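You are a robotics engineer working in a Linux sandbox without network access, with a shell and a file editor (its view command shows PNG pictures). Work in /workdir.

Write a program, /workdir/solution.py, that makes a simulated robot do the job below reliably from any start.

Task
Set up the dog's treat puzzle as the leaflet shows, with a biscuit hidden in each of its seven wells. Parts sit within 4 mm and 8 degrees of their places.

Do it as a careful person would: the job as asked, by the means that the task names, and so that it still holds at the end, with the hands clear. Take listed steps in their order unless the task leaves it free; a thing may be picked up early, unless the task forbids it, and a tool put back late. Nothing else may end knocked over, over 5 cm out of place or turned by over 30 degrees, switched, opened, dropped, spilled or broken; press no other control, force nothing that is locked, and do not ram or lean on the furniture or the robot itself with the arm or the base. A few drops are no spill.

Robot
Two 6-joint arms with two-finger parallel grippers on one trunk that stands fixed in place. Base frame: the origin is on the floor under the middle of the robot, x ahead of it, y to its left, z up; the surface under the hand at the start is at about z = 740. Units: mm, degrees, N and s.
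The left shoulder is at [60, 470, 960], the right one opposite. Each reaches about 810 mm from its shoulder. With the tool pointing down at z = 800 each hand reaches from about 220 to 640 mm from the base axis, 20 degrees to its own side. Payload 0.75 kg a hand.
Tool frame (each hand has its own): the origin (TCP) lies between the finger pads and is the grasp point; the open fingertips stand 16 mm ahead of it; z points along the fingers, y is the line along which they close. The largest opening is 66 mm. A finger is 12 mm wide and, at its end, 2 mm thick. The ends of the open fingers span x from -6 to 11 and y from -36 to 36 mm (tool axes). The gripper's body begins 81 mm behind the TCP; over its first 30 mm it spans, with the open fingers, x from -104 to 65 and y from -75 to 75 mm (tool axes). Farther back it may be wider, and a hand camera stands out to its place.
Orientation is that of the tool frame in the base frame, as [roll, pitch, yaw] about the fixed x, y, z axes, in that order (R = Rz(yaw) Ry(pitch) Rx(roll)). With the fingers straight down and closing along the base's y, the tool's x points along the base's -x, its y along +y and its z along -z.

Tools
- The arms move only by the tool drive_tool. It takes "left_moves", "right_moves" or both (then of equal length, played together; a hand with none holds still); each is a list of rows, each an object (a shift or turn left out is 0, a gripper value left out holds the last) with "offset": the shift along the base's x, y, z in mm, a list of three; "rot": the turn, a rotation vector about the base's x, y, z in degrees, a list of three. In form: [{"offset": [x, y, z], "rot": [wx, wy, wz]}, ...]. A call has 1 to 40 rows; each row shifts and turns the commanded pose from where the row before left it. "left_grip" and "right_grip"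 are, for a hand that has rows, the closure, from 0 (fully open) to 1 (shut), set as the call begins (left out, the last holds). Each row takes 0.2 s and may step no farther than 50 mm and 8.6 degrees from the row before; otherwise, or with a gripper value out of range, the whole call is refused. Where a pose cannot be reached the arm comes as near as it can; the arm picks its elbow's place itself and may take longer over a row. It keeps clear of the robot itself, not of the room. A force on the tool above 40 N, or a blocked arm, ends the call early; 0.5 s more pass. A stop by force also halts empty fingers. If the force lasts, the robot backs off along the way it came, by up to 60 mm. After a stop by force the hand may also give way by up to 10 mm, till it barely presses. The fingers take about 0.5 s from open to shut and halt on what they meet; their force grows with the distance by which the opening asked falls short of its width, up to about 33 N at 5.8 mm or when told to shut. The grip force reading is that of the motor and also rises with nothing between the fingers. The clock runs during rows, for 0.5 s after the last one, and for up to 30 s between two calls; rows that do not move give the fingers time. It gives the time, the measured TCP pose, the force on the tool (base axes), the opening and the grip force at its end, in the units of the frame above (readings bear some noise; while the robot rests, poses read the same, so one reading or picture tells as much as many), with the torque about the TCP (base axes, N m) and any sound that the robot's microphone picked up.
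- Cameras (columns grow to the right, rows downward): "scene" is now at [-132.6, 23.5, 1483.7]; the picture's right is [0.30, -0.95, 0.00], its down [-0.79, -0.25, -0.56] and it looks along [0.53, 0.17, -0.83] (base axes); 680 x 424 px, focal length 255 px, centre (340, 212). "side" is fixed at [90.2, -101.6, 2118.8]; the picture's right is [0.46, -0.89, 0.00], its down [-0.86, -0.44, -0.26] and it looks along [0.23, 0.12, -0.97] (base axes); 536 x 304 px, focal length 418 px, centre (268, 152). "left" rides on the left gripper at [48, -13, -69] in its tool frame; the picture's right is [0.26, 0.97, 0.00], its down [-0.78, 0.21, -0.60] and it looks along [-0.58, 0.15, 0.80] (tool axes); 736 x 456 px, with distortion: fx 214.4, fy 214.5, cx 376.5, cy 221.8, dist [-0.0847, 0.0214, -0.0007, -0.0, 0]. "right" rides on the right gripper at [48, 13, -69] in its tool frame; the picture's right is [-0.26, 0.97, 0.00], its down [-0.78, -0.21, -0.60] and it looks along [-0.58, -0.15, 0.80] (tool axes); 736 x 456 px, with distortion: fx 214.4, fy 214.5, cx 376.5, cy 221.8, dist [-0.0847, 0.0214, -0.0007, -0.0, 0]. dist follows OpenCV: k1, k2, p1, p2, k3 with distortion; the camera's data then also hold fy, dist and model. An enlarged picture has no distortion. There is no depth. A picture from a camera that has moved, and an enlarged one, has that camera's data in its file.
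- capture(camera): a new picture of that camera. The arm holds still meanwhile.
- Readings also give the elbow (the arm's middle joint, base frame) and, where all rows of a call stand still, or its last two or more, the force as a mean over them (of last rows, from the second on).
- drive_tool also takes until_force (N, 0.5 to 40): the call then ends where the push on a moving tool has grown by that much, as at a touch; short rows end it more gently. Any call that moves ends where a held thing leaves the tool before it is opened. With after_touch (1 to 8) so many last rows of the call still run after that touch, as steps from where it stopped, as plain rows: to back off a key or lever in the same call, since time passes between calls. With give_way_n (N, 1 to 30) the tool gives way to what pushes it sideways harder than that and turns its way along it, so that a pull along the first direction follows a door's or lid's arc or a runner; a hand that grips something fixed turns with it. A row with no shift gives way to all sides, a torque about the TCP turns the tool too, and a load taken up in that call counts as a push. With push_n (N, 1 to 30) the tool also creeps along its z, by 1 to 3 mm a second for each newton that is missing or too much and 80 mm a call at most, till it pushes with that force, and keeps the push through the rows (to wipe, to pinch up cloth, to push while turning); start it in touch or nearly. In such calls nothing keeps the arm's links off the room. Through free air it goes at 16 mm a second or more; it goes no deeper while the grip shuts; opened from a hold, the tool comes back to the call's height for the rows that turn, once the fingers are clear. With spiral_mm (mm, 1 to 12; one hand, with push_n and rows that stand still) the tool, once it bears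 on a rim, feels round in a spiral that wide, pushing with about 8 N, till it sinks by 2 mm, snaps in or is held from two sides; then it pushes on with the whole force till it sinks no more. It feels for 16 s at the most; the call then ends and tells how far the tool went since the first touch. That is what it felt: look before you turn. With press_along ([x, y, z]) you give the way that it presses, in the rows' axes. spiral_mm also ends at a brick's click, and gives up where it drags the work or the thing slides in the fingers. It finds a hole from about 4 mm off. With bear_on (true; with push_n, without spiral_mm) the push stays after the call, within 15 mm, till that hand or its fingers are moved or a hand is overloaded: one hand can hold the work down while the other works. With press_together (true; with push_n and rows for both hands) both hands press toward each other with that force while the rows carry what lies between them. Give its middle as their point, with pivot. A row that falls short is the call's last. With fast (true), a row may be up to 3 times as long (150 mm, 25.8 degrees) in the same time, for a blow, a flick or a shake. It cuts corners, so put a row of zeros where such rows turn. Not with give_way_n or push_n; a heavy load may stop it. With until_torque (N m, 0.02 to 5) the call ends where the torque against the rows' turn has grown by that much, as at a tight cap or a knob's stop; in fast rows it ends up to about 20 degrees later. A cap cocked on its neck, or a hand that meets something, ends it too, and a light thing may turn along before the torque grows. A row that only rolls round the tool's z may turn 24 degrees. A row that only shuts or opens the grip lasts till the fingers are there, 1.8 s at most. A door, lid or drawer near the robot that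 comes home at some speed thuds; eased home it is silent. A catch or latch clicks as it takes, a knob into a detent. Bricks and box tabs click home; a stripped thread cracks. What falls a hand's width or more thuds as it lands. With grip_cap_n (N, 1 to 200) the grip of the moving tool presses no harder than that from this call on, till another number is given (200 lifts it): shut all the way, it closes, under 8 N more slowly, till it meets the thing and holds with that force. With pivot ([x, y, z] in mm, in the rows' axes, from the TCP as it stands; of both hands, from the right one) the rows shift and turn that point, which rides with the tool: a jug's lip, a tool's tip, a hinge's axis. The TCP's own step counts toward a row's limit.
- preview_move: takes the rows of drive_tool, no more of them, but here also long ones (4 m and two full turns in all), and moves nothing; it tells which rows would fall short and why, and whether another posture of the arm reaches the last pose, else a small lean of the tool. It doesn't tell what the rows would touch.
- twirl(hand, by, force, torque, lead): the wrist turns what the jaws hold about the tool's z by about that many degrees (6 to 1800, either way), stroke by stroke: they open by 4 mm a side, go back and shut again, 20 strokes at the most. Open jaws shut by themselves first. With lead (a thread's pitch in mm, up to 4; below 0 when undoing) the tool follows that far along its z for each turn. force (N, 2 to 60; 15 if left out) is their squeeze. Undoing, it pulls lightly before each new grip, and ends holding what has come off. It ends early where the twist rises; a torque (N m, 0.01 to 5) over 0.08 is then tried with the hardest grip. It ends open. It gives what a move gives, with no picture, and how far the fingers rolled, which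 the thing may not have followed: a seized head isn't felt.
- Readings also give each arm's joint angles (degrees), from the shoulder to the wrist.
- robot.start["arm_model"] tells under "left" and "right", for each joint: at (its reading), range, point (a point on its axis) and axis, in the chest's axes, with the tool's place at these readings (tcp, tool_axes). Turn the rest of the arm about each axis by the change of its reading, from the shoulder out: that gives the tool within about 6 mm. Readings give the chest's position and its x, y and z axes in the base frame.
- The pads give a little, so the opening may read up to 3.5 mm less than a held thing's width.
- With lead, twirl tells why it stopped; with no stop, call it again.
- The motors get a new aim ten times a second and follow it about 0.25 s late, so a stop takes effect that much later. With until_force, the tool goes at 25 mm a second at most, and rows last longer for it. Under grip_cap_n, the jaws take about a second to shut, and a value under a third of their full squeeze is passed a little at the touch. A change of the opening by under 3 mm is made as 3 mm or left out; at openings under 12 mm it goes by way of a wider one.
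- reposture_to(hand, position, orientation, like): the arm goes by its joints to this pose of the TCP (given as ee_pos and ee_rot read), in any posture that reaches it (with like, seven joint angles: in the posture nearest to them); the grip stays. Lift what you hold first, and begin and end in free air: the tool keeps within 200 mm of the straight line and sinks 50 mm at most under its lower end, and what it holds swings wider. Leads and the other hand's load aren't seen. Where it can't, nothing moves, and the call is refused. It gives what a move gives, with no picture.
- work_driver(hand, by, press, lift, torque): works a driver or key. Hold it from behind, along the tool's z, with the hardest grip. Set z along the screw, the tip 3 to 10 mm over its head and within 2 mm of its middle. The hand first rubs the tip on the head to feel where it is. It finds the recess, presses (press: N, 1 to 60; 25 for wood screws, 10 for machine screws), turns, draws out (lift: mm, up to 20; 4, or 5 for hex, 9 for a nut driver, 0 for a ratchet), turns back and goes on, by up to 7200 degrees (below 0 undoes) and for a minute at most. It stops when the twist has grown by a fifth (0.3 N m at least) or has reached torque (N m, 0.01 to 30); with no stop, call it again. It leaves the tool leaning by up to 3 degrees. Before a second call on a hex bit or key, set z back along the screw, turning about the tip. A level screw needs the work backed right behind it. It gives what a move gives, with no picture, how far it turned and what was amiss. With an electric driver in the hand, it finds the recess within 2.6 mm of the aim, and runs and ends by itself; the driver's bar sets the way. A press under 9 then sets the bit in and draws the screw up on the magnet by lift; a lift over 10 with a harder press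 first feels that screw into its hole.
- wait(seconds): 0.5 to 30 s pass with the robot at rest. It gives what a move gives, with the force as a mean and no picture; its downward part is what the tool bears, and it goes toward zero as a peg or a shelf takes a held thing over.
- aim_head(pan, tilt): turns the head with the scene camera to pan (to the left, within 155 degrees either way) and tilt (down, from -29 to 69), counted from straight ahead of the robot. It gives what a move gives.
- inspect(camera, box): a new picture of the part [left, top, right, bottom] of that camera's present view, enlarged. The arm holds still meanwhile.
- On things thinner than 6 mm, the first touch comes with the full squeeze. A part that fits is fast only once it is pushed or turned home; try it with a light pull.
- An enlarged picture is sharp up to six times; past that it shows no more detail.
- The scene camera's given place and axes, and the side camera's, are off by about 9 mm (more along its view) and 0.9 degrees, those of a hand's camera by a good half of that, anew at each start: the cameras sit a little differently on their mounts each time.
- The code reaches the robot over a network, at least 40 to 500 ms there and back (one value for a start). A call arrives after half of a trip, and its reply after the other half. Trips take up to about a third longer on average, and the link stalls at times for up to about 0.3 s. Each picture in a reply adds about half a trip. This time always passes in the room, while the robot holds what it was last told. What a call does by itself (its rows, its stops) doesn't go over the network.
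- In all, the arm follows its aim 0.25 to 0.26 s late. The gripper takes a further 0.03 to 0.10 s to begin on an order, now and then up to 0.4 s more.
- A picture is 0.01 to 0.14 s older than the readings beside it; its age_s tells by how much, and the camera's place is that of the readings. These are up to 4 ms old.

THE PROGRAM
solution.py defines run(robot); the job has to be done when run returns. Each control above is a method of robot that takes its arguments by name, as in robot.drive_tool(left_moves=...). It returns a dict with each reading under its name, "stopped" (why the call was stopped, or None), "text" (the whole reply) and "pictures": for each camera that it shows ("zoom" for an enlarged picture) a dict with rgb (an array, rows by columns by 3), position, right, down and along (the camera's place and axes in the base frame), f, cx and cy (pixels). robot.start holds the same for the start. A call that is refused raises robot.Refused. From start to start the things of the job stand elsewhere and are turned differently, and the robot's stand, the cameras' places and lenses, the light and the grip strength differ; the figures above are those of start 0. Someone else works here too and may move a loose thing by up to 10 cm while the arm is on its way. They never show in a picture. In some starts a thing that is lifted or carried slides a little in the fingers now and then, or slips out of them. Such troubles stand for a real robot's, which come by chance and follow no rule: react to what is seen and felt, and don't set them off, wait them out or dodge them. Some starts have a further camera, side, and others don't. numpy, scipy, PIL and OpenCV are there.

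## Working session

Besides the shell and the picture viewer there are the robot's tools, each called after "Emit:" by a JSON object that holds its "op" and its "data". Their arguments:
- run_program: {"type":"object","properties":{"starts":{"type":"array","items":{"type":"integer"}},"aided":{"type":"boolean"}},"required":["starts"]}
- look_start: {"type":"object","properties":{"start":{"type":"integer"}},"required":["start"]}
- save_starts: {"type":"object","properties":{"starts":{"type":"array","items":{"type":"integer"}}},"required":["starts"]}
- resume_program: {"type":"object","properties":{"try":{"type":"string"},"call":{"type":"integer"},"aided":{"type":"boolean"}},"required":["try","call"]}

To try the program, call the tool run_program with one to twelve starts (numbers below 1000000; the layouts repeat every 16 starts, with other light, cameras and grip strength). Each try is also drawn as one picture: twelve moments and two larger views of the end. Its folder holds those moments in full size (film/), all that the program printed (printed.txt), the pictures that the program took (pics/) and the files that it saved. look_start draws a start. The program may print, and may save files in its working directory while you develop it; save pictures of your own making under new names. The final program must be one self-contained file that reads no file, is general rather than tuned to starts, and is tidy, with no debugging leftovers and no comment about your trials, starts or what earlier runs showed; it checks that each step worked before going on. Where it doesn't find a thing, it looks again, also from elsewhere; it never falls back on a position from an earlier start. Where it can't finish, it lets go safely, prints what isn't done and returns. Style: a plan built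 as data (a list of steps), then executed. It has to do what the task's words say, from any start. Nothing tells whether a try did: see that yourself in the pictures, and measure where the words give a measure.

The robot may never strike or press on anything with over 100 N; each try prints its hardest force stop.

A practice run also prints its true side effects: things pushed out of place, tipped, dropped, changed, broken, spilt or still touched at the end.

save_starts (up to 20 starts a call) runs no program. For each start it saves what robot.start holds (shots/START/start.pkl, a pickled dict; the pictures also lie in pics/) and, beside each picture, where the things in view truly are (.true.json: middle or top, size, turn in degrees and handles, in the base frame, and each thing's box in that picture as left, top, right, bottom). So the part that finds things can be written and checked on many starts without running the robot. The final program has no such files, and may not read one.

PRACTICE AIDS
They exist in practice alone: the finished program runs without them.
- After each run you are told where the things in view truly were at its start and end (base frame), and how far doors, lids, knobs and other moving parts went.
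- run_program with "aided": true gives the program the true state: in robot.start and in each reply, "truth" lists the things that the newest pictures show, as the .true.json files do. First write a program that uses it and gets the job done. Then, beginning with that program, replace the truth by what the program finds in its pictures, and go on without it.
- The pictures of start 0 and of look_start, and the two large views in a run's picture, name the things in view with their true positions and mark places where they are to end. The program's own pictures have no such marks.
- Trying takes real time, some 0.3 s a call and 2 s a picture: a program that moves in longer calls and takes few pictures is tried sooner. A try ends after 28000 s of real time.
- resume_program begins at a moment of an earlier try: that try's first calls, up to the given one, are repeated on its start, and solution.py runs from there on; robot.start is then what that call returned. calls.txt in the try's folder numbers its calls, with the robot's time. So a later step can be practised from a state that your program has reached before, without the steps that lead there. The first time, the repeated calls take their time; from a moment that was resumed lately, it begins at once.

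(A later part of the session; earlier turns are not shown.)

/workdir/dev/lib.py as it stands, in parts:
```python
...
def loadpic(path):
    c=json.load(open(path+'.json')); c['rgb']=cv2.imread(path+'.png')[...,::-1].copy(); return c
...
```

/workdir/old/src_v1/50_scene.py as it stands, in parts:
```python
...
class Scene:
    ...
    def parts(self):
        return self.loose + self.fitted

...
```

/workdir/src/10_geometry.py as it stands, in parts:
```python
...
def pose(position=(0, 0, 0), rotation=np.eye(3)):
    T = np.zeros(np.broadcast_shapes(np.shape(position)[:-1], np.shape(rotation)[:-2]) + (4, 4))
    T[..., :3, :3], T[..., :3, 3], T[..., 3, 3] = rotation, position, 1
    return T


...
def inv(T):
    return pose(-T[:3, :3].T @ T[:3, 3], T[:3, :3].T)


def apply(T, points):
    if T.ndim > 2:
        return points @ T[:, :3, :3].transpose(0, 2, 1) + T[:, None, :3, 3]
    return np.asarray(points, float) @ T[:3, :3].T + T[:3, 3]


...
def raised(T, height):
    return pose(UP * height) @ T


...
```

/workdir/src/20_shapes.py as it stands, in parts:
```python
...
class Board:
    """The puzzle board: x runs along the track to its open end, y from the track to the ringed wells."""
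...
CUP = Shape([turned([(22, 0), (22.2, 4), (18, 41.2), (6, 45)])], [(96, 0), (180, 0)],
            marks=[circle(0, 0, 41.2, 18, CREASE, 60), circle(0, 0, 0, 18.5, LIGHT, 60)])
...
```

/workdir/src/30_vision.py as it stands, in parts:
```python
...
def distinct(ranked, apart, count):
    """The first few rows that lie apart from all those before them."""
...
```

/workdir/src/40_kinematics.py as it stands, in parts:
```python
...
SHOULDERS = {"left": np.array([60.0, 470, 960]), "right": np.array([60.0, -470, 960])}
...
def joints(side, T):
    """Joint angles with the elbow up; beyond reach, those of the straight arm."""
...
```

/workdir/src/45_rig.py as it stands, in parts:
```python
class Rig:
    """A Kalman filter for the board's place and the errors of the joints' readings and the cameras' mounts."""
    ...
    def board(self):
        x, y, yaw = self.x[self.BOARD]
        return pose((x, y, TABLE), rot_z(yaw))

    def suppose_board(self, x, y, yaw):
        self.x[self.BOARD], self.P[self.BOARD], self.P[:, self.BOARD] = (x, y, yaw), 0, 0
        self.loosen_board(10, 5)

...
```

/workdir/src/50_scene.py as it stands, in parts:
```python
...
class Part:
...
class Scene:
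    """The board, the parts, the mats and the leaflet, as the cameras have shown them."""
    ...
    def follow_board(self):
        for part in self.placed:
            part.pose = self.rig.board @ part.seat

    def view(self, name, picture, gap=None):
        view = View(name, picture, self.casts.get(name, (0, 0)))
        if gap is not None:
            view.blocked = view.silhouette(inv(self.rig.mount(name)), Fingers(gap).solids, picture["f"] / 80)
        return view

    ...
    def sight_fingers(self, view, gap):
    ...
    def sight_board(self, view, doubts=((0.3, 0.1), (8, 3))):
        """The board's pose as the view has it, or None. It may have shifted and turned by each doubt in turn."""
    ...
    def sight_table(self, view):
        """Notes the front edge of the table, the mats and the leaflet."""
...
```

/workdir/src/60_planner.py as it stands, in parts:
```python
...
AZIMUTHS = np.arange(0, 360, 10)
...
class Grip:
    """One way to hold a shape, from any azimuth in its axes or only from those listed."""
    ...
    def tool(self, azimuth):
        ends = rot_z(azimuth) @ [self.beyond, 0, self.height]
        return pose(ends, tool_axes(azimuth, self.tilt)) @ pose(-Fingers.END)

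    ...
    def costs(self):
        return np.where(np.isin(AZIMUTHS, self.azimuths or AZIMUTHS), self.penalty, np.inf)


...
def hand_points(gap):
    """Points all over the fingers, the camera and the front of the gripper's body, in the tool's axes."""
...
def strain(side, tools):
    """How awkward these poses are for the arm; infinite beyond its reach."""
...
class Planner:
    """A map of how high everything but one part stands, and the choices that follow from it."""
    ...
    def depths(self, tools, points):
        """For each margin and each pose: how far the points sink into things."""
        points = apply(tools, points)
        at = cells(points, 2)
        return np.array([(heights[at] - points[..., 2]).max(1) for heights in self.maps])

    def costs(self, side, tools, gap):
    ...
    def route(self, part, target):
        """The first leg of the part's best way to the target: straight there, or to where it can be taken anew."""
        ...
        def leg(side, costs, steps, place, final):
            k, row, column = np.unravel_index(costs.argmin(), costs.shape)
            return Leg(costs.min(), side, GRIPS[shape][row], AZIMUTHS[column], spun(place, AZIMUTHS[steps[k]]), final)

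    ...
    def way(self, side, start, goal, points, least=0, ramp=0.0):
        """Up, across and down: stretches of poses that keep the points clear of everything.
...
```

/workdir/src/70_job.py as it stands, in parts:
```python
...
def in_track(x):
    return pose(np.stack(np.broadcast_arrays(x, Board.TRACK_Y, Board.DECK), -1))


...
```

View /workdir/runs/038_start162/film.png

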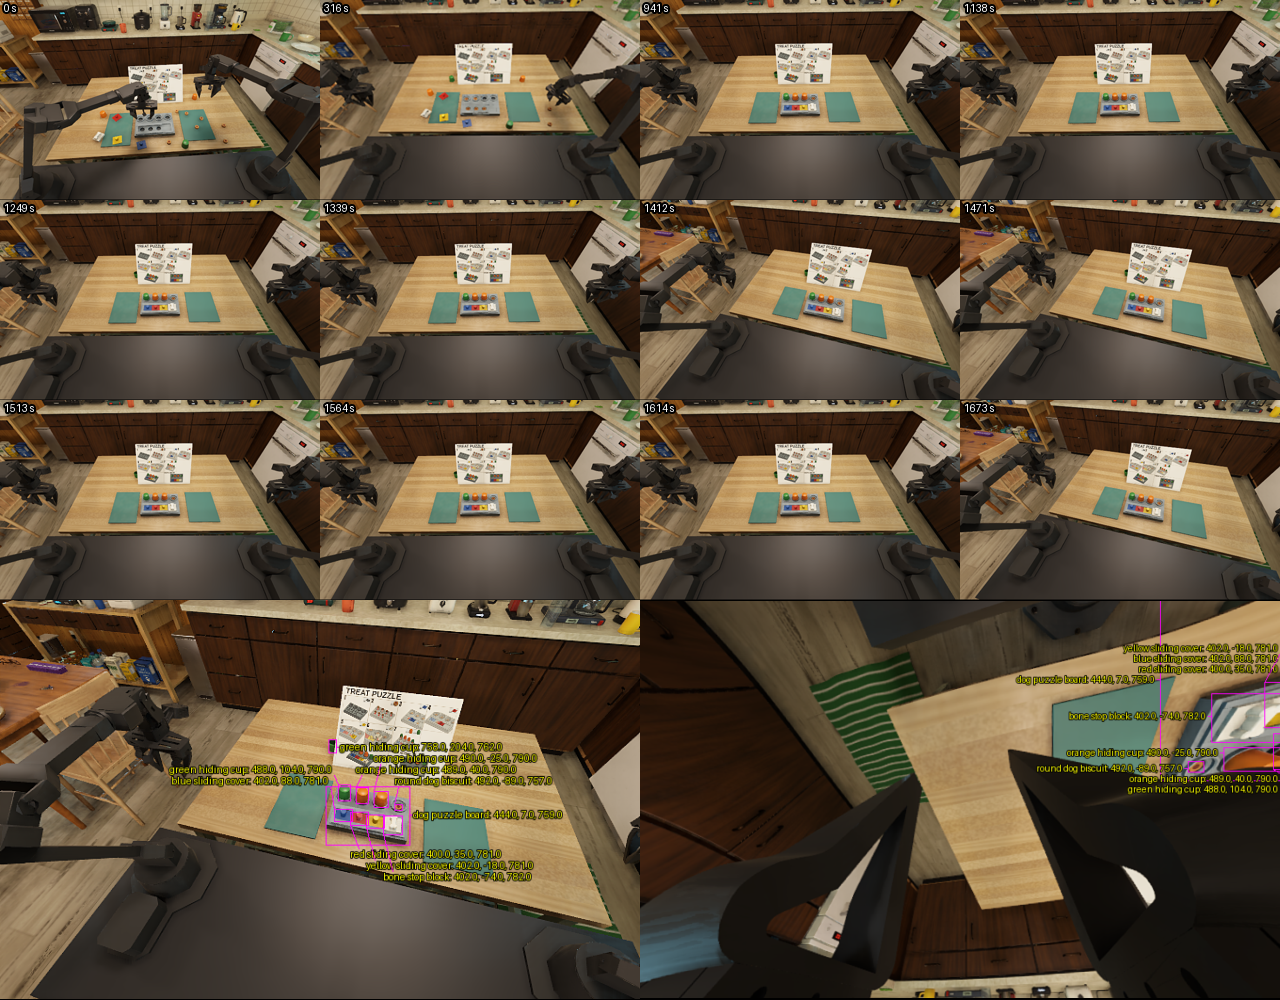

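```bash
cd /workdir; python3 - <<'EOF'
import cv2,numpy as np,glob,os,json
d='/workdir/runs/038_start162/pics/'
ims=[]
for n in ['398_left','400_left','011_zoom','419_zoom']:
    im=cv2.resize(cv2.imread(d+n+'.png'),(490,304),interpolation=cv2.INTER_AREA); cv2.putText(im,n,(4,14),0,.5,(0,255,255),1); ims.append(im)
cv2.imwrite('pics/m1.png',np.vstack([np.hstack(ims[k:k+2]) for k in range(0,4,2)]))
EOF
sed -n 346,372p runs/038_start162/calls.txt | tr '\n' '|'; cat src/47_arm.py src/40_kinematics.py
```

```text
346 826.1 s drive_tool|347 828.5 s drive_tool|348 828.5 s capture|349 837.1 s drive_tool|350 844.0 s drive_tool|351 844.1 s capture|352 848.8 s drive_tool|353 848.9 s capture|354 851.3 s drive_tool|355 852.9 s drive_tool|356 854.4 s drive_tool|357 856.0 s drive_tool|358 858.4 s drive_tool|359 861.0 s drive_tool|360 862.3 s drive_tool|361 863.9 s drive_tool|362 865.3 s drive_tool|363 871.9 s drive_tool|364 872.8 s reposture_to|365 873.8 s aim_head|366 873.9 s capture|367 874.4 s inspect|368 875.9 s aim_head|369 876.0 s capture|370 876.3 s inspect|371 880.8 s inspect|372 885.7 s inspect|class Setback(Exception):
    """Things are not as expected, so they have to be looked at anew."""


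class GivingUp(Exception):
    """The job cannot be finished."""


class Arm:
    """One arm. Its joints stay behind their aim by their sag and their friction, so the aim leads by as much."""

    SCATTER = np.array([0.04, 0.15, 0.25, 0.2, 0.25, 0.15])     # degrees by which a joint misses a short move
    CARE = np.diag([1, 1, 0.6, 0.3, 0.3, 0.2])                  # how much a mm or a degree of a miss counts
    ENDS = pose(Fingers.END)

    def __init__(self, robot, rig, side):
        self.robot, self.rig, self.side = robot, rig, side
        self.note(robot.start)
        self.aim = self.q
        self.way = np.zeros(6)          # the way each joint last turned
        self.trim = np.zeros((2, 6))    # learnt extra lead, for either way

    def note(self, reply):
        self.read, self.gap = read_pose(reply, self.side), reply[self.side + "_finger_gap"]

    @property
    def q(self):
        return joints(self.side, self.read)

    @property
    def tool(self):
        return self.rig.tool(self.side, self.read)

    def reading(self, T):
        """What the joints read when the tool truly is there."""
        return joints(self.side, T) - self.rig.x[Rig.JOINTS[self.side]]

    def swung(self, T, rise):
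        """Where the shoulder alone takes the tool from T when it lifts it by so much."""
        lever = norm((T[:3, 3] - SHOULDERS[self.side])[:2])
        return forward(self.side, joints(self.side, T) - [0, rise / lever / DEG, 0, 0, 0, 0])

    def lead(self, q, way):
        lever = norm((wrist_of(forward(self.side, q)) - SHOULDERS[self.side])[:2])
        sag = np.array([0, -1.8 * lever / 550, -0.2, 0, 0, 0])
        friction = np.array([0.17, 0.22 + lever / 500, 0.36, 0.13, 0.22, 0.15])
        return sag + friction * way + np.where(way > 0, *self.trim)

    def reposture(self, T):
        """Goes to a pose in free air in such a way that the aim is known afterwards."""
        angles = Rotation.from_matrix(T[:3, :3]).as_euler("xyz", degrees=True)
        like = np.insert(joints(self.side, T), 2, 0)
        self.note(self.robot.reposture_to(hand=self.side, position=T[:3, 3].tolist(), orientation=angles.tolist(),
                                          like=like.tolist()))
        self.aim, self.way, self.trim = joints(self.side, T), np.zeros(6), np.zeros((2, 6))

    def send(self, aims, gap=None, **options):
        """Takes the aim through these joint angles."""
        poses, rows = forward(self.side, np.array([self.aim, *aims])), []
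        for d in difference(poses[1:], poses[:-1]):
            count = int(max(norm(d[:3]) / 45, norm(d[3:]) / 8)) + 1
            rows += count * [{"offset": (d[:3] / count).tolist(), "rot": (d[3:] / count).tolist()}]
        if gap is not None:
            options[self.side + "_grip"] = float(np.clip(1 - gap / FULL_GAP, 0, 1))
        for first in range(0, len(rows), 40):
            reply = self.robot.drive_tool(**{self.side + "_moves": rows[first:first + 40]}, **options)
            self.note(reply)
            if reply["stopped"] or "out of reach" in reply["text"]:
                self.aim = self.q + self.lead(self.q, self.way)
                raise Setback(reply["stopped"] or "the arm fell short")
        self.aim = aims[-1]

    def drive(self, stretches, step, free=True, **options):
        """Takes the joints' readings along each stretch in turn. A free arm learns from where it ends."""
        at, aims, turned_at_all = self.q, [self.aim], np.zeros(6, bool)
        for stretch in stretches:
            poses = forward(self.side, stretch)
            d = difference(poses[1:], poses[:-1])
            shifts, turns = np.linalg.norm(d[:, :3], axis=1), np.linalg.norm(d[:, 3:], axis=1)
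            effort = np.r_[0, np.cumsum(np.maximum(shifts / step, turns / 5))]
            eased = (1 - np.cos(np.linspace(0, np.pi, int(1.3 * effort[-1]) + 2)[1:])) / 2 * effort[-1]
            for k, q in enumerate(np.array([np.interp(eased, effort, angles) for angles in stretch.T]).T):
                turning = np.abs(q - at) > 0.02
                self.way = np.where(turning, np.sign(q - at), self.way)
                for goal in (at, q) if k == 0 else (q,):
                    aims.append(np.where(turning, goal + self.lead(goal, self.way), aims[-1]))
                at, turned_at_all = np.where(turning, q, at), turned_at_all | turning
        self.send(aims[1:] + 3 * aims[-1:], **options)
        if free:
            short = np.clip(at - self.q, -0.8, 0.8) * turned_at_all
            lesson = 0.6 * short - 0.3 * np.clip(short, -self.SCATTER, self.SCATTER)
            self.trim = np.clip(self.trim + lesson * np.where([self.way > 0, self.way < 0], 1, 0.5), -2.5, 2.5)

    def follow(self, *stretches, step=30.0, **options):
        self.drive([self.reading(poses) for poses in stretches], step, **options)

    def lift(self, height):
        self.follow(line(self.tool, raised(self.tool, height)), step=12)

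    def move(self, goal, at=ENDS, care=CARE, step=8.0, free=True):
        """A short straight move. Joints that would add more error at the given frame than they take away stay still."""
        path = self.reading(line(self.tool, goal))
        change = path[-1] - path[0]
        J = care @ difference(forward(self.side, path[-1] + 0.01 * np.eye(6)) @ at, forward(self.side, path[-1]) @ at).T / 0.01
        choices = []
        for used in np.array(list(itertools.product((0, 1), repeat=6)))[1:]:
            A = J * used
            x = np.linalg.solve(A.T @ A + 0.01 * np.eye(6), A.T @ J @ change + 0.01 * used * change)
            choices.append((norm(J @ (x - change)) ** 2 + norm(A * self.SCATTER) ** 2, x, used))
        _, x, used = min(choices, key=lambda choice: choice[0])
        self.drive([path[0] + used * (path - path[0] + np.linspace(0, x - change, len(path)))], step, free)

    def miss(self, goal, at=ENDS, care=CARE):
        return norm(care @ difference(goal @ at, self.tool @ at))

    def settle(self, goal, within, at=ENDS, care=CARE, tries=4):
        """Moves, again if need be, till the given frame is within so many mm of where the goal has it."""
        for _ in range(tries):
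            if self.miss(goal, at, care) < within:
                break
            self.move(goal, at, care)

    def set_gap(self, gap, **options):
        self.send([self.aim] * 3, gap, **options)


# ---------------------------------------------------------------- the arms

SHOULDERS = {"left": np.array([60.0, 470, 960]), "right": np.array([60.0, -470, 960])}
UPPER_ARM, UPPER_ARM_BEND, FOREARM, HAND_LENGTH = 305.9, 11.31, 300.0, 199.8
FULL_GAP = 66.0
PLATFORM_FRONT, PLATFORM_TOP = 172.0, 830.0     # of the plate that bears the arms


def tool_axes(azimuth, tilt):
    """Fingers down, their tips then swung out by the tilt towards the azimuth; camera underneath."""
    return rot_z(azimuth) @ rot_y(180 - tilt)


def inward(point):
    """The level direction from the point to the nearer shoulder."""
    return unit(min(((shoulder - point) * (1, 1, 0) for shoulder in SHOULDERS.values()), key=norm))


def forward(side, q):
    q = np.transpose(q)
    R = rot_z(q[0])
    p = SHOULDERS[side] + (R @ rot_y(q[1] + UPPER_ARM_BEND))[..., 2] * UPPER_ARM
    R = R @ rot_y(q[1] + q[2])
    p = p + R[..., 2] * FOREARM
    R = R @ rot_z(q[3]) @ rot_y(q[4]) @ rot_z(q[5])
    return pose(p + R[..., 2] * HAND_LENGTH, R)


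def wrist_of(T):
    return T[..., :3, 3] - T[..., :3, 2] * HAND_LENGTH


def joints(side, T):
    """Joint angles with the elbow up; beyond reach, those of the straight arm."""
    x, y, z = (wrist_of(T) - SHOULDERS[side]).T
    waist = np.arctan2(y, x) / DEG
    elbow = np.arccos(np.clip((x * x + y * y + z * z - UPPER_ARM ** 2 - FOREARM ** 2) / (2 * UPPER_ARM * FOREARM), -1, 1))
    shoulder = np.arctan2(np.hypot(x, y), z) - np.arctan2(FOREARM * np.sin(elbow), UPPER_ARM + FOREARM * np.cos(elbow))
    M = rot_y(-(shoulder + elbow) / DEG) @ rot_z(-waist) @ T[..., :3, :3]
    return np.stack([waist, shoulder / DEG - UPPER_ARM_BEND, elbow / DEG + UPPER_ARM_BEND,
                     np.arctan2(M[..., 1, 2], M[..., 0, 2]) / DEG, np.arccos(np.clip(M[..., 2, 2], -1, 1)) / DEG,
                     np.arctan2(M[..., 2, 1], -M[..., 2, 0]) / DEG], -1)


def difference(goal, now):
    """Shift (mm) and turn (degrees) from one pose to another, in base axes."""
    turn = Rotation.from_matrix(goal[..., :3, :3] @ np.swapaxes(now[..., :3, :3], -1, -2))
    return np.concatenate([goal[..., :3, 3] - now[..., :3, 3], turn.as_rotvec(degrees=True)], -1)


def line(A, B):
    """Poses on the straight way from A to B."""
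    d = np.linspace(0, 1, 12)[:, None] * difference(B, A)
    return pose(A[:3, 3] + d[:, :3], Rotation.from_rotvec(d[:, 3:], degrees=True).as_matrix() @ A[:3, :3])


def read_pose(reply, side):
    return pose(reply[side + "_ee_pos"], Rotation.from_euler("xyz", reply[side + "_ee_rot"], degrees=True).as_matrix())
```

View /workdir/pics/m1.png

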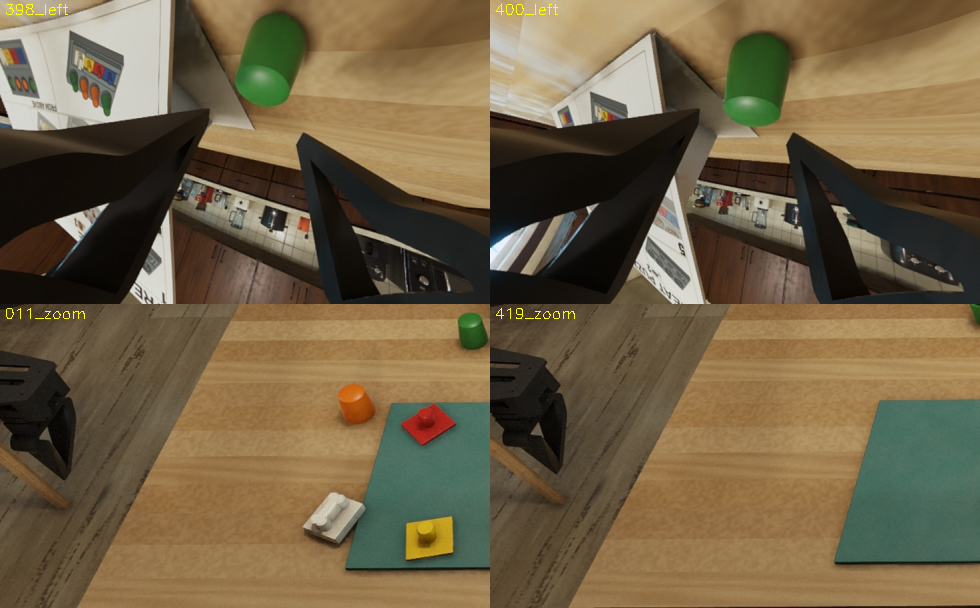

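Emit:
{"op": "save_starts", "data": {"starts": [162]}}

```text
shots/162: start.pkl, pics/000_scene.true.json, pics/000_right.true.json, pics/000_left.true.json, pics/000_side.true.json
```

```bash
cd /workdir; cat dev/reach.py; cat > dev/t162.py <<'EOF'
from lib import *
st=pickle.load(open('shots/162/start.pkl','rb')); d='runs/038_start162/pics/'
rig=Rig(st); sc=Scene(rig)
for side in SHOULDERS: sc.sight_fingers(sc.view(side,st['pictures'][side]),66)
rig.suppose_board(444,6,-90)
sc.sight_board(sc.view('scene',loadpic(d+'006_zoom')))
sc.sight_table(sc.view('scene',loadpic(d+'008_scene')))
names=sorted(os.path.basename(f)[:-4] for f in glob.glob(d+'*.png'))
for n in [n for n in names if n[4:] in SHOULDERS][2:10]:
    v=sc.view(n[4:],loadpic(d+n),66); sc.sight_fingers(v,66); sc.sight_board(v)
sc.sight_table(sc.view('scene',loadpic(d+'008_scene')))
for k,s in zip(('blue','red','yellow','bone'),(-82,-29,24,80)): sc.parts.append(Part(k,None,seat=in_track(s)))
for k,w in zip(('green','orange','orange'),Board.RING_WELLS): sc.parts.append(Part(k,None,seat=pose((*w,Board.DECK))))
sc.follow_board()
target=rig.board@pose((*Board.RING_WELLS[3],Board.DECK))
if __name__=='__main__':
    print('leaflet',sc.leaflet.round().tolist())
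    cup=Part('green',pose((711,241,740))); sc.parts.append(cup); pl=Planner(sc,cup); leg=pl.route(cup,target)
    print(leg.cost,leg.side,leg.grip.tilt,leg.azimuth,leg.final,leg.target[:3,3])
    hold=leg.grip.tool(leg.azimuth); pts=np.vstack([hand_points(40),apply(inv(hold),distinct(CUP.points,6,99))])
    w=np.vstack(pl.way(leg.side,cup.pose@hold,raised(leg.target@hold,22),pts,ramp=1.2))
    print((w@inv(hold))[::4,:3,3].round().astype(int).tolist())
    cup.pose=pose((758,204,740)); pl=Planner(sc,cup)
    for tilt in (45,50,55,60,65):
      for h in (29,33,37):
        g=Grip(tilt,h,40,8); T=cup.pose@g.tool(AZIMUTHS); c=pl.costs('left',T,g.wide); s=strain('left',T); k=c.argmin() if np.isfinite(c.min()) else 34
        print(tilt,h,'az',AZIMUTHS[k],'cost %.1f strain %.1f'%(c[k],s[k]),'depths',pl.depths(T[k:k+1],hand_points(g.wide)).ravel().round(),'q',joints('left',T[k]).round(),'lowest',apply(T[k],hand_points(g.wide))[:,2].min().round())
EOF
python3 dev/t162.py
```

```text
from lib import *
log,ctl,st=pickle.load(open(f'runs/006_start14/log.pkl','rb'))
rig=Rig(st); sc=Scene(rig); rig.suppose_board(453,-7,-91); sc.front=250
steps={s.kind:s for s in reversed(leaflet_plan()) if s.action=='put'}
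for kind,yaws in (('biscuit',[0]),('blue',[0]),('green',[0]),('bone',range(0,180,15))):
    out=[]
    for yaw in yaws:
        lo,hi,best=600,800,None
        while hi-lo>2:
            r=(lo+hi)/2; p=Part(kind,pose(SHOULDERS['left']*(1,1,0)+rot_z(-20)@(r,0,TABLE),rot_z(yaw-20))); sc.parts=[p]
            leg=Planner(sc,p).route(p,rig.board@raised(steps[kind].seat,11*(kind=='biscuit')))
            if leg.safe: lo,best=r,leg
            else: hi=r
        out.append(f"{yaw}:{lo:.0f}(t{best.grip.tilt} w{best.grip.width} c{best.cost:.0f})")
    print(kind,*out)
leaflet [[666.0, 195.0, 740.0], [672.0, -257.0, 740.0], [796.0, 197.0, 1020.0], [802.0, -255.0, 1020.0], [866.0, 198.0, 1020.0], [872.0, -254.0, 1020.0], [866.0, 198.0, 740.0], [872.0, -254.0, 740.0]]
3.926616482491195 left 40 320 True [487.44 -90.54 767.  ]
[[711, 241, 740], [711, 241, 777], [711, 241, 815], [711, 241, 842], [679, 208, 850], [647, 178, 818], [618, 149, 768], [592, 119, 764], [569, 87, 782], [550, 52, 826], [533, 14, 827], [516, -26, 827], [497, -69, 827], [487, -91, 824], [487, -91, 810], [487, -91, 796]]
45 29 az 340 cost inf strain inf depths [152. 163. 179.] q [-21.  73.  29.   1.  33.  -2.] lowest 766.0
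45 33 az 340 cost inf strain inf depths [148. 159. 175.] q [-21.  73.  29.   1.  33.  -2.] lowest 770.0
45 37 az 340 cost inf strain inf depths [144. 155. 171.] q [-21.  72.  29.   1.  33.  -2.] lowest 774.0
50 29 az 340 cost 132.7 strain 4.9 depths [152. 163. 179.] q [-21.  69.  40.   2.  21.  -3.] lowest 766.0
50 33 az 340 cost 132.2 strain 4.4 depths [148. 159. 175.] q [-21.  69.  40.   2.  21.  -3.] lowest 770.0
50 37 az 340 cost 131.8 strain 4.0 depths [144. 155. 171.] q [-21.  68.  41.   2.  21.  -3.] lowest 774.0
55 29 az 330 cost 132.2 strain 4.4 depths [139. 150. 166.] q [-18.  68.  45. -39.  15.  45.] lowest 761.0
55 33 az 330 cost 131.8 strain 4.0 depths [135. 146. 162.] q [-18.  68.  45. -39.  16.  45.] lowest 765.0
55 37 az 330 cost 131.4 strain 3.6 depths [131. 142. 158.] q [-18.  67.  46. -38.  16.  44.] lowest 769.0
60 29 az 340 cost inf strain inf depths [147. 158. 174.] q [-21.  67.  52.  35.   2. -35.] lowest 752.0
60 33 az 320 cost 133.6 strain 5.8 depths [126. 137. 153.] q [-15.  70.  44. -70.  23.  81.] lowest 756.0
60 37 az 320 cost 133.0 strain 5.2 depths [122. 133. 149.] q [-15.  69.  45. -69.  23.  81.] lowest 760.0
65 29 az 340 cost inf strain inf depths [147. 158. 174.] q [ -21.   67.   55.  171.    7. -172.] lowest 744.0
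65 33 az 320 cost 134.1 strain 6.3 depths [126. 137. 153.] q [-14.  70.  48. -91.  23. 102.] lowest 748.0
65 37 az 320 cost 133.6 strain 5.8 depths [122. 133. 149.] q [-14.  69.  48. -90.  23. 102.] lowest 752.0
```

```bash
cd /workdir
cat dev/waytest.py; cat dev/plantest.py
```

```text
from lib import *
log,ctl,st=pickle.load(open(f'runs/006_start14/log.pkl','rb'))
for s in map(int,sys.argv[1:]):
    rig=Rig(st); sc=Scene(rig); B=true_board(s); rig.suppose_board(B[0,3],B[1,3],yaw_of(B)); sc.front=245
    for y in (250,-280): sc.mats|=footprint(slab(310,570,y-90,y+90,0),2)
    sc.parts=[Part(kind_of(t),tpose(t)) for t in truth(s) if 'mat' not in t['name'] and kind_of(t)!='board']
    for step in leaflet_plan():
        if step.action=='slide': p.pose=rig.board@step.seat; continue
        k=step.kind; T=rig.board@raised(step.seat,11*(k=='biscuit'))
        for n in range(4):
            c=[(Planner(sc,p).route(p,T),p) for p in sc.loose if p.kind==k]; leg,p=min(c,key=lambda c:c[0].cost)
            hold=leg.grip.tool(leg.azimuth); pts=np.vstack([hand_points(leg.grip.width),apply(inv(hold),distinct(p.shape.points,6,99))])
            goal=raised(leg.target,(TABLE+50-leg.target[2,3]) if leg.final else 18)@hold; P=Planner(sc,p)
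            if k in('green','orange') or not leg.final:
                a=P.way(leg.side,p.pose@hold,goal,pts,ramp=1.2)[1]; b=P.way(leg.side,p.pose@hold,goal,pts)[1]; i=np.linspace(0,len(a)-1,9).astype(int)
                h=lambda w:((w@inv(hold))[i,2,3]-TABLE).round().astype(int)
                print(s,k,p.pose[:2,3].round(),'>',leg.target[:2,3].round(),f't{leg.grip.tilt} c{leg.cost:.1f}','new',h(a),'old',h(b).min(),h(b).max(),'minx',(a@inv(hold))[:,0,3].min().round())
            p.pose=leg.target
            if leg.final: p.seat=step.seat; p.pose=rig.board@p.seat; break
from lib import *
log,ctl,st=pickle.load(open(f'runs/006_start14/log.pkl','rb'))
for s in map(int,sys.argv[1:]):
    rig=Rig(st); sc=Scene(rig); B=true_board(s); rig.suppose_board(B[0,3],B[1,3],yaw_of(B)); sc.front=250
    for y in (250,-280): sc.mats|=footprint(slab(310,570,y-90,y+90,0),2)
    sc.parts=[Part(kind_of(t),tpose(t)) for t in truth(s) if 'mat' not in t['name'] and kind_of(t)!='board']; out=[]; t0=time.time()
    for step in leaflet_plan():
        if step.action=='slide': p.pose=rig.board@step.seat; continue
        k=step.kind; T=rig.board@raised(step.seat,11*(k=='biscuit'))
        for n in range(4):
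            c=[(Planner(sc,p).route(p,T),p) for p in sc.loose if p.kind==k]; leg,p=min(c,key=lambda c:c[0].cost)
            if leg.cost>4: out.append(f"{k[:3]}{p.pose[:2,3].round()}:{leg.side[0]}t{leg.grip.tilt}{'e' if leg.grip.width==48 else ''} {leg.cost:.1f}"+('' if leg.final else f'>{leg.target[:2,3].round()}'))
            p.pose=leg.target
            if leg.final: p.seat=step.seat; p.pose=rig.board@p.seat; break
    print(s,round(time.time()-t0),' | '.join(out))
```

```bash
cd /workdir && cmp solution.py old/solution_v7.py && echo same && ls && ls dev && sed -n 1,80p dev/measure2.py && wc -l solution.py
```

```text
same
build.sh
dev
old
pics
runs
shots
show_truth.py
solution.py
src
start0
ba.py
ba1.py
ba2.py
bench.py
ctl.py
ctl2.py
edit.py
exp0.py
exp2.py
exp3.py
exp4.py
far.py
fing.py
fm_left.png
fm_right.png
fresh.py
hook.py
kin.pkl
kin.py
kinerr.py
kinerr2.py
kinerr3.py
lag.py
layout.py
lib.py
measure.py
measure2.py
mounts.pkl
offc.py
old_arm.py
partfit.py
parts.pkl
peek.py
plantest.py
raw.py
reach.py
rep.py
replay.py
rigs.pkl
shapefit.py
show.py
sq
state.py
strip.py
summ.py
surv.py
survtest.py
t034.py
t1.py
t10.py
t11.py
t12.py
t121.py
t13.py
t138.py
t138b.py
t14.py
t15.py
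t16.py
t162.py
t17.py
t18.py
t2.py
t3.py
t4.py
t5.py
t6.py
t7.py
t8.py
t9.py
topple.py
tumbshow.py
tumbtest.py
tumbtest2.py
waytest.py
wells.py
import numpy as np,sys
def report(D):
  for s,t in D.items():
    b,tr,c=[np.array(p.split(),float) for p in t.split('|')]; a=np.radians(b[2]); R=np.array([[np.cos(a),-np.sin(a)],[np.sin(a),np.cos(a)]])
    tr=tr.reshape(4,3); e=np.linalg.norm((tr[:,:2]-b[:2])@R-[(u,-43) for u in(-81,-27,27,81)],axis=1)
    cu=(c.reshape(4,2)-b[:2])@R; o=np.argsort(cu[:,0]); cu=cu[o]; ec=np.linalg.norm(cu-[(u,46) for u in(-96,-32,32,96)],axis=1)
    print(s,'track',e.round(1),'turn',np.abs((tr[:,2]-b[2]+90)%180-90).max(),'cups',ec.max().round(1),''.join('GOOG'[i] for i in o))
if __name__=='__main__': report({
128:"458 -20 -89|413 61 91 414 8 -89 415 -45 91 415 -101 91|502 77 505 -52 503 12 505 -116",
129:"440 -57 -89|394 24 91 396 -29 91 398 -82 91 398 -139 91|484 41 484 -23 486 -89 487 -152",
130:"444 6 -90|401 88 -90 400 35 90 401 -18 90 402 -75 -90|491 -89 489 40 491 -26 489 103",
131:"450 -10 -90|406 72 90 406 19 -90 407 -34 90 406 -91 90|495 86 495 23 495 -42 495 -106",
132:"561 -120 -91|519 -38 -91 518 -91 -91 519 -144 89 516 -200 89|606 -218 606 -153 607 -89 608 -26",
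133:"500 90 -90|458 171 90 458 118 -90 458 65 -90 456 11 90|545 186 545 123 545 59 547 -6",
134:"474 -20 -86|424 59 94 428 6 -86 434 -47 -86 437 -103 -86|513 79 517 16 522 -49 527 -113",
135:"439 -6 -97|407 81 -97 399 27 83 392 -26 83 386 -81 83|473 -107 480 -43 489 20 496 84",
136:"450 -10 -90|406 72 90 406 17 90 407 -36 -90 406 -92 90|495 87 495 22 495 -42 495 -107",
137:"455 -40 -90|411 42 -90 411 -11 -90 413 -64 -90 411 -122 -90|501 56 501 -72 501 -8 501 -136",
138:"452 -7 -91|412 76 -91 409 23 -91 409 -30 -91 408 -88 89|500 88 498 25 497 -40 496 -103",
139:"439 30 -86|392 109 94 395 56 94 397 1 94 402 -54 -87|479 130 483 66 487 0 491 -63"})
1860 solution.py
```

```bash
cd /workdir && cat dev/wells.py | head -70; ls -d */038* 2>/dev/null
```

```text
"""wells.py OUT  RUN:bx,by,yaw:well[,well] ...  : crops of a well over time (well 0-2 track, 3-6 rings)"""
import sys,glob,os,json,cv2,numpy as np
W=[(-81,-43),(-27,-43),(27,-43),(-96,46),(-32,46),(32,46),(96,46)]
rows=[]
for a in sys.argv[2:]:
    run,b,ws=a.split(':'); bx,by,yaw=map(float,b.split(',')); t=np.radians(yaw); R=np.array([[np.cos(t),-np.sin(t)],[np.sin(t),np.cos(t)]])
    for w in map(int,ws.split(',')):
        P=np.r_[R@W[w]+(bx,by),765]; crops=[]
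        for f in sorted(glob.glob(f'/workdir/runs/{run}/pics/*.png')):
            if 'left' not in f and 'right' not in f: continue
            c=json.load(open(f[:-4]+'.json')); d=P-c['position']; x,y,z=[d@c[k] for k in('right','down','along')]
            if z<40 or np.linalg.norm(d)>230: continue
            u,v=x/z,y/z; r2=u*u+v*v; k=1+c['dist'][0]*r2+c['dist'][1]*r2*r2
            px,py=c['cx']+c['f']*u*k,c['cy']+c['f']*v*k
            if not(30<px<706 and 25<py<430) or r2>2.5: continue
            im=cv2.imread(f); h=int(42*c['f']/z)
            crop=cv2.getRectSubPix(im,(2*h,2*h),(float(px),float(py))); crop=cv2.resize(crop,(110,110))
            cv2.putText(crop,os.path.basename(f)[:3],(2,12),0,.4,(0,255,255),1); crops.append(crop)
        n=len(crops); lo,hi=(.35,.85) if w<3 else (.55,1)
        sel=[crops[int(i)] for i in np.linspace(lo*(n-1),hi*(n-1),13)]
        cv2.putText(sel[0],f'{run[-3:]} w{w}',(2,104),0,.45,(255,0,255),2)
        rows.append(np.hstack(sel))
cv2.imwrite(sys.argv[1],np.vstack(rows))
runs/038_start152
runs/038_start153
runs/038_start154
runs/038_start155
runs/038_start156
runs/038_start157
runs/038_start158
runs/038_start159
runs/038_start160
runs/038_start161
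runs/038_start162
runs/038_start163
```

```bash
cd /workdir && python3 dev/wells.py pics/m1.png 038_start152:450,-10,-90:1  038_start155:402,24,-81:4  038_start156:502,33,-90:2,4  038_start158:446,11,-90:2  038_start159:450,-110,-90:4  038_start160:458,-20,-89:2  038_start161:440,-57,-89:1; ls runs/038_start152; tail -5 runs/038_start152/printed.txt
```

```text
calls.txt
film
film.png
pics
printed.txt
solution.py
```

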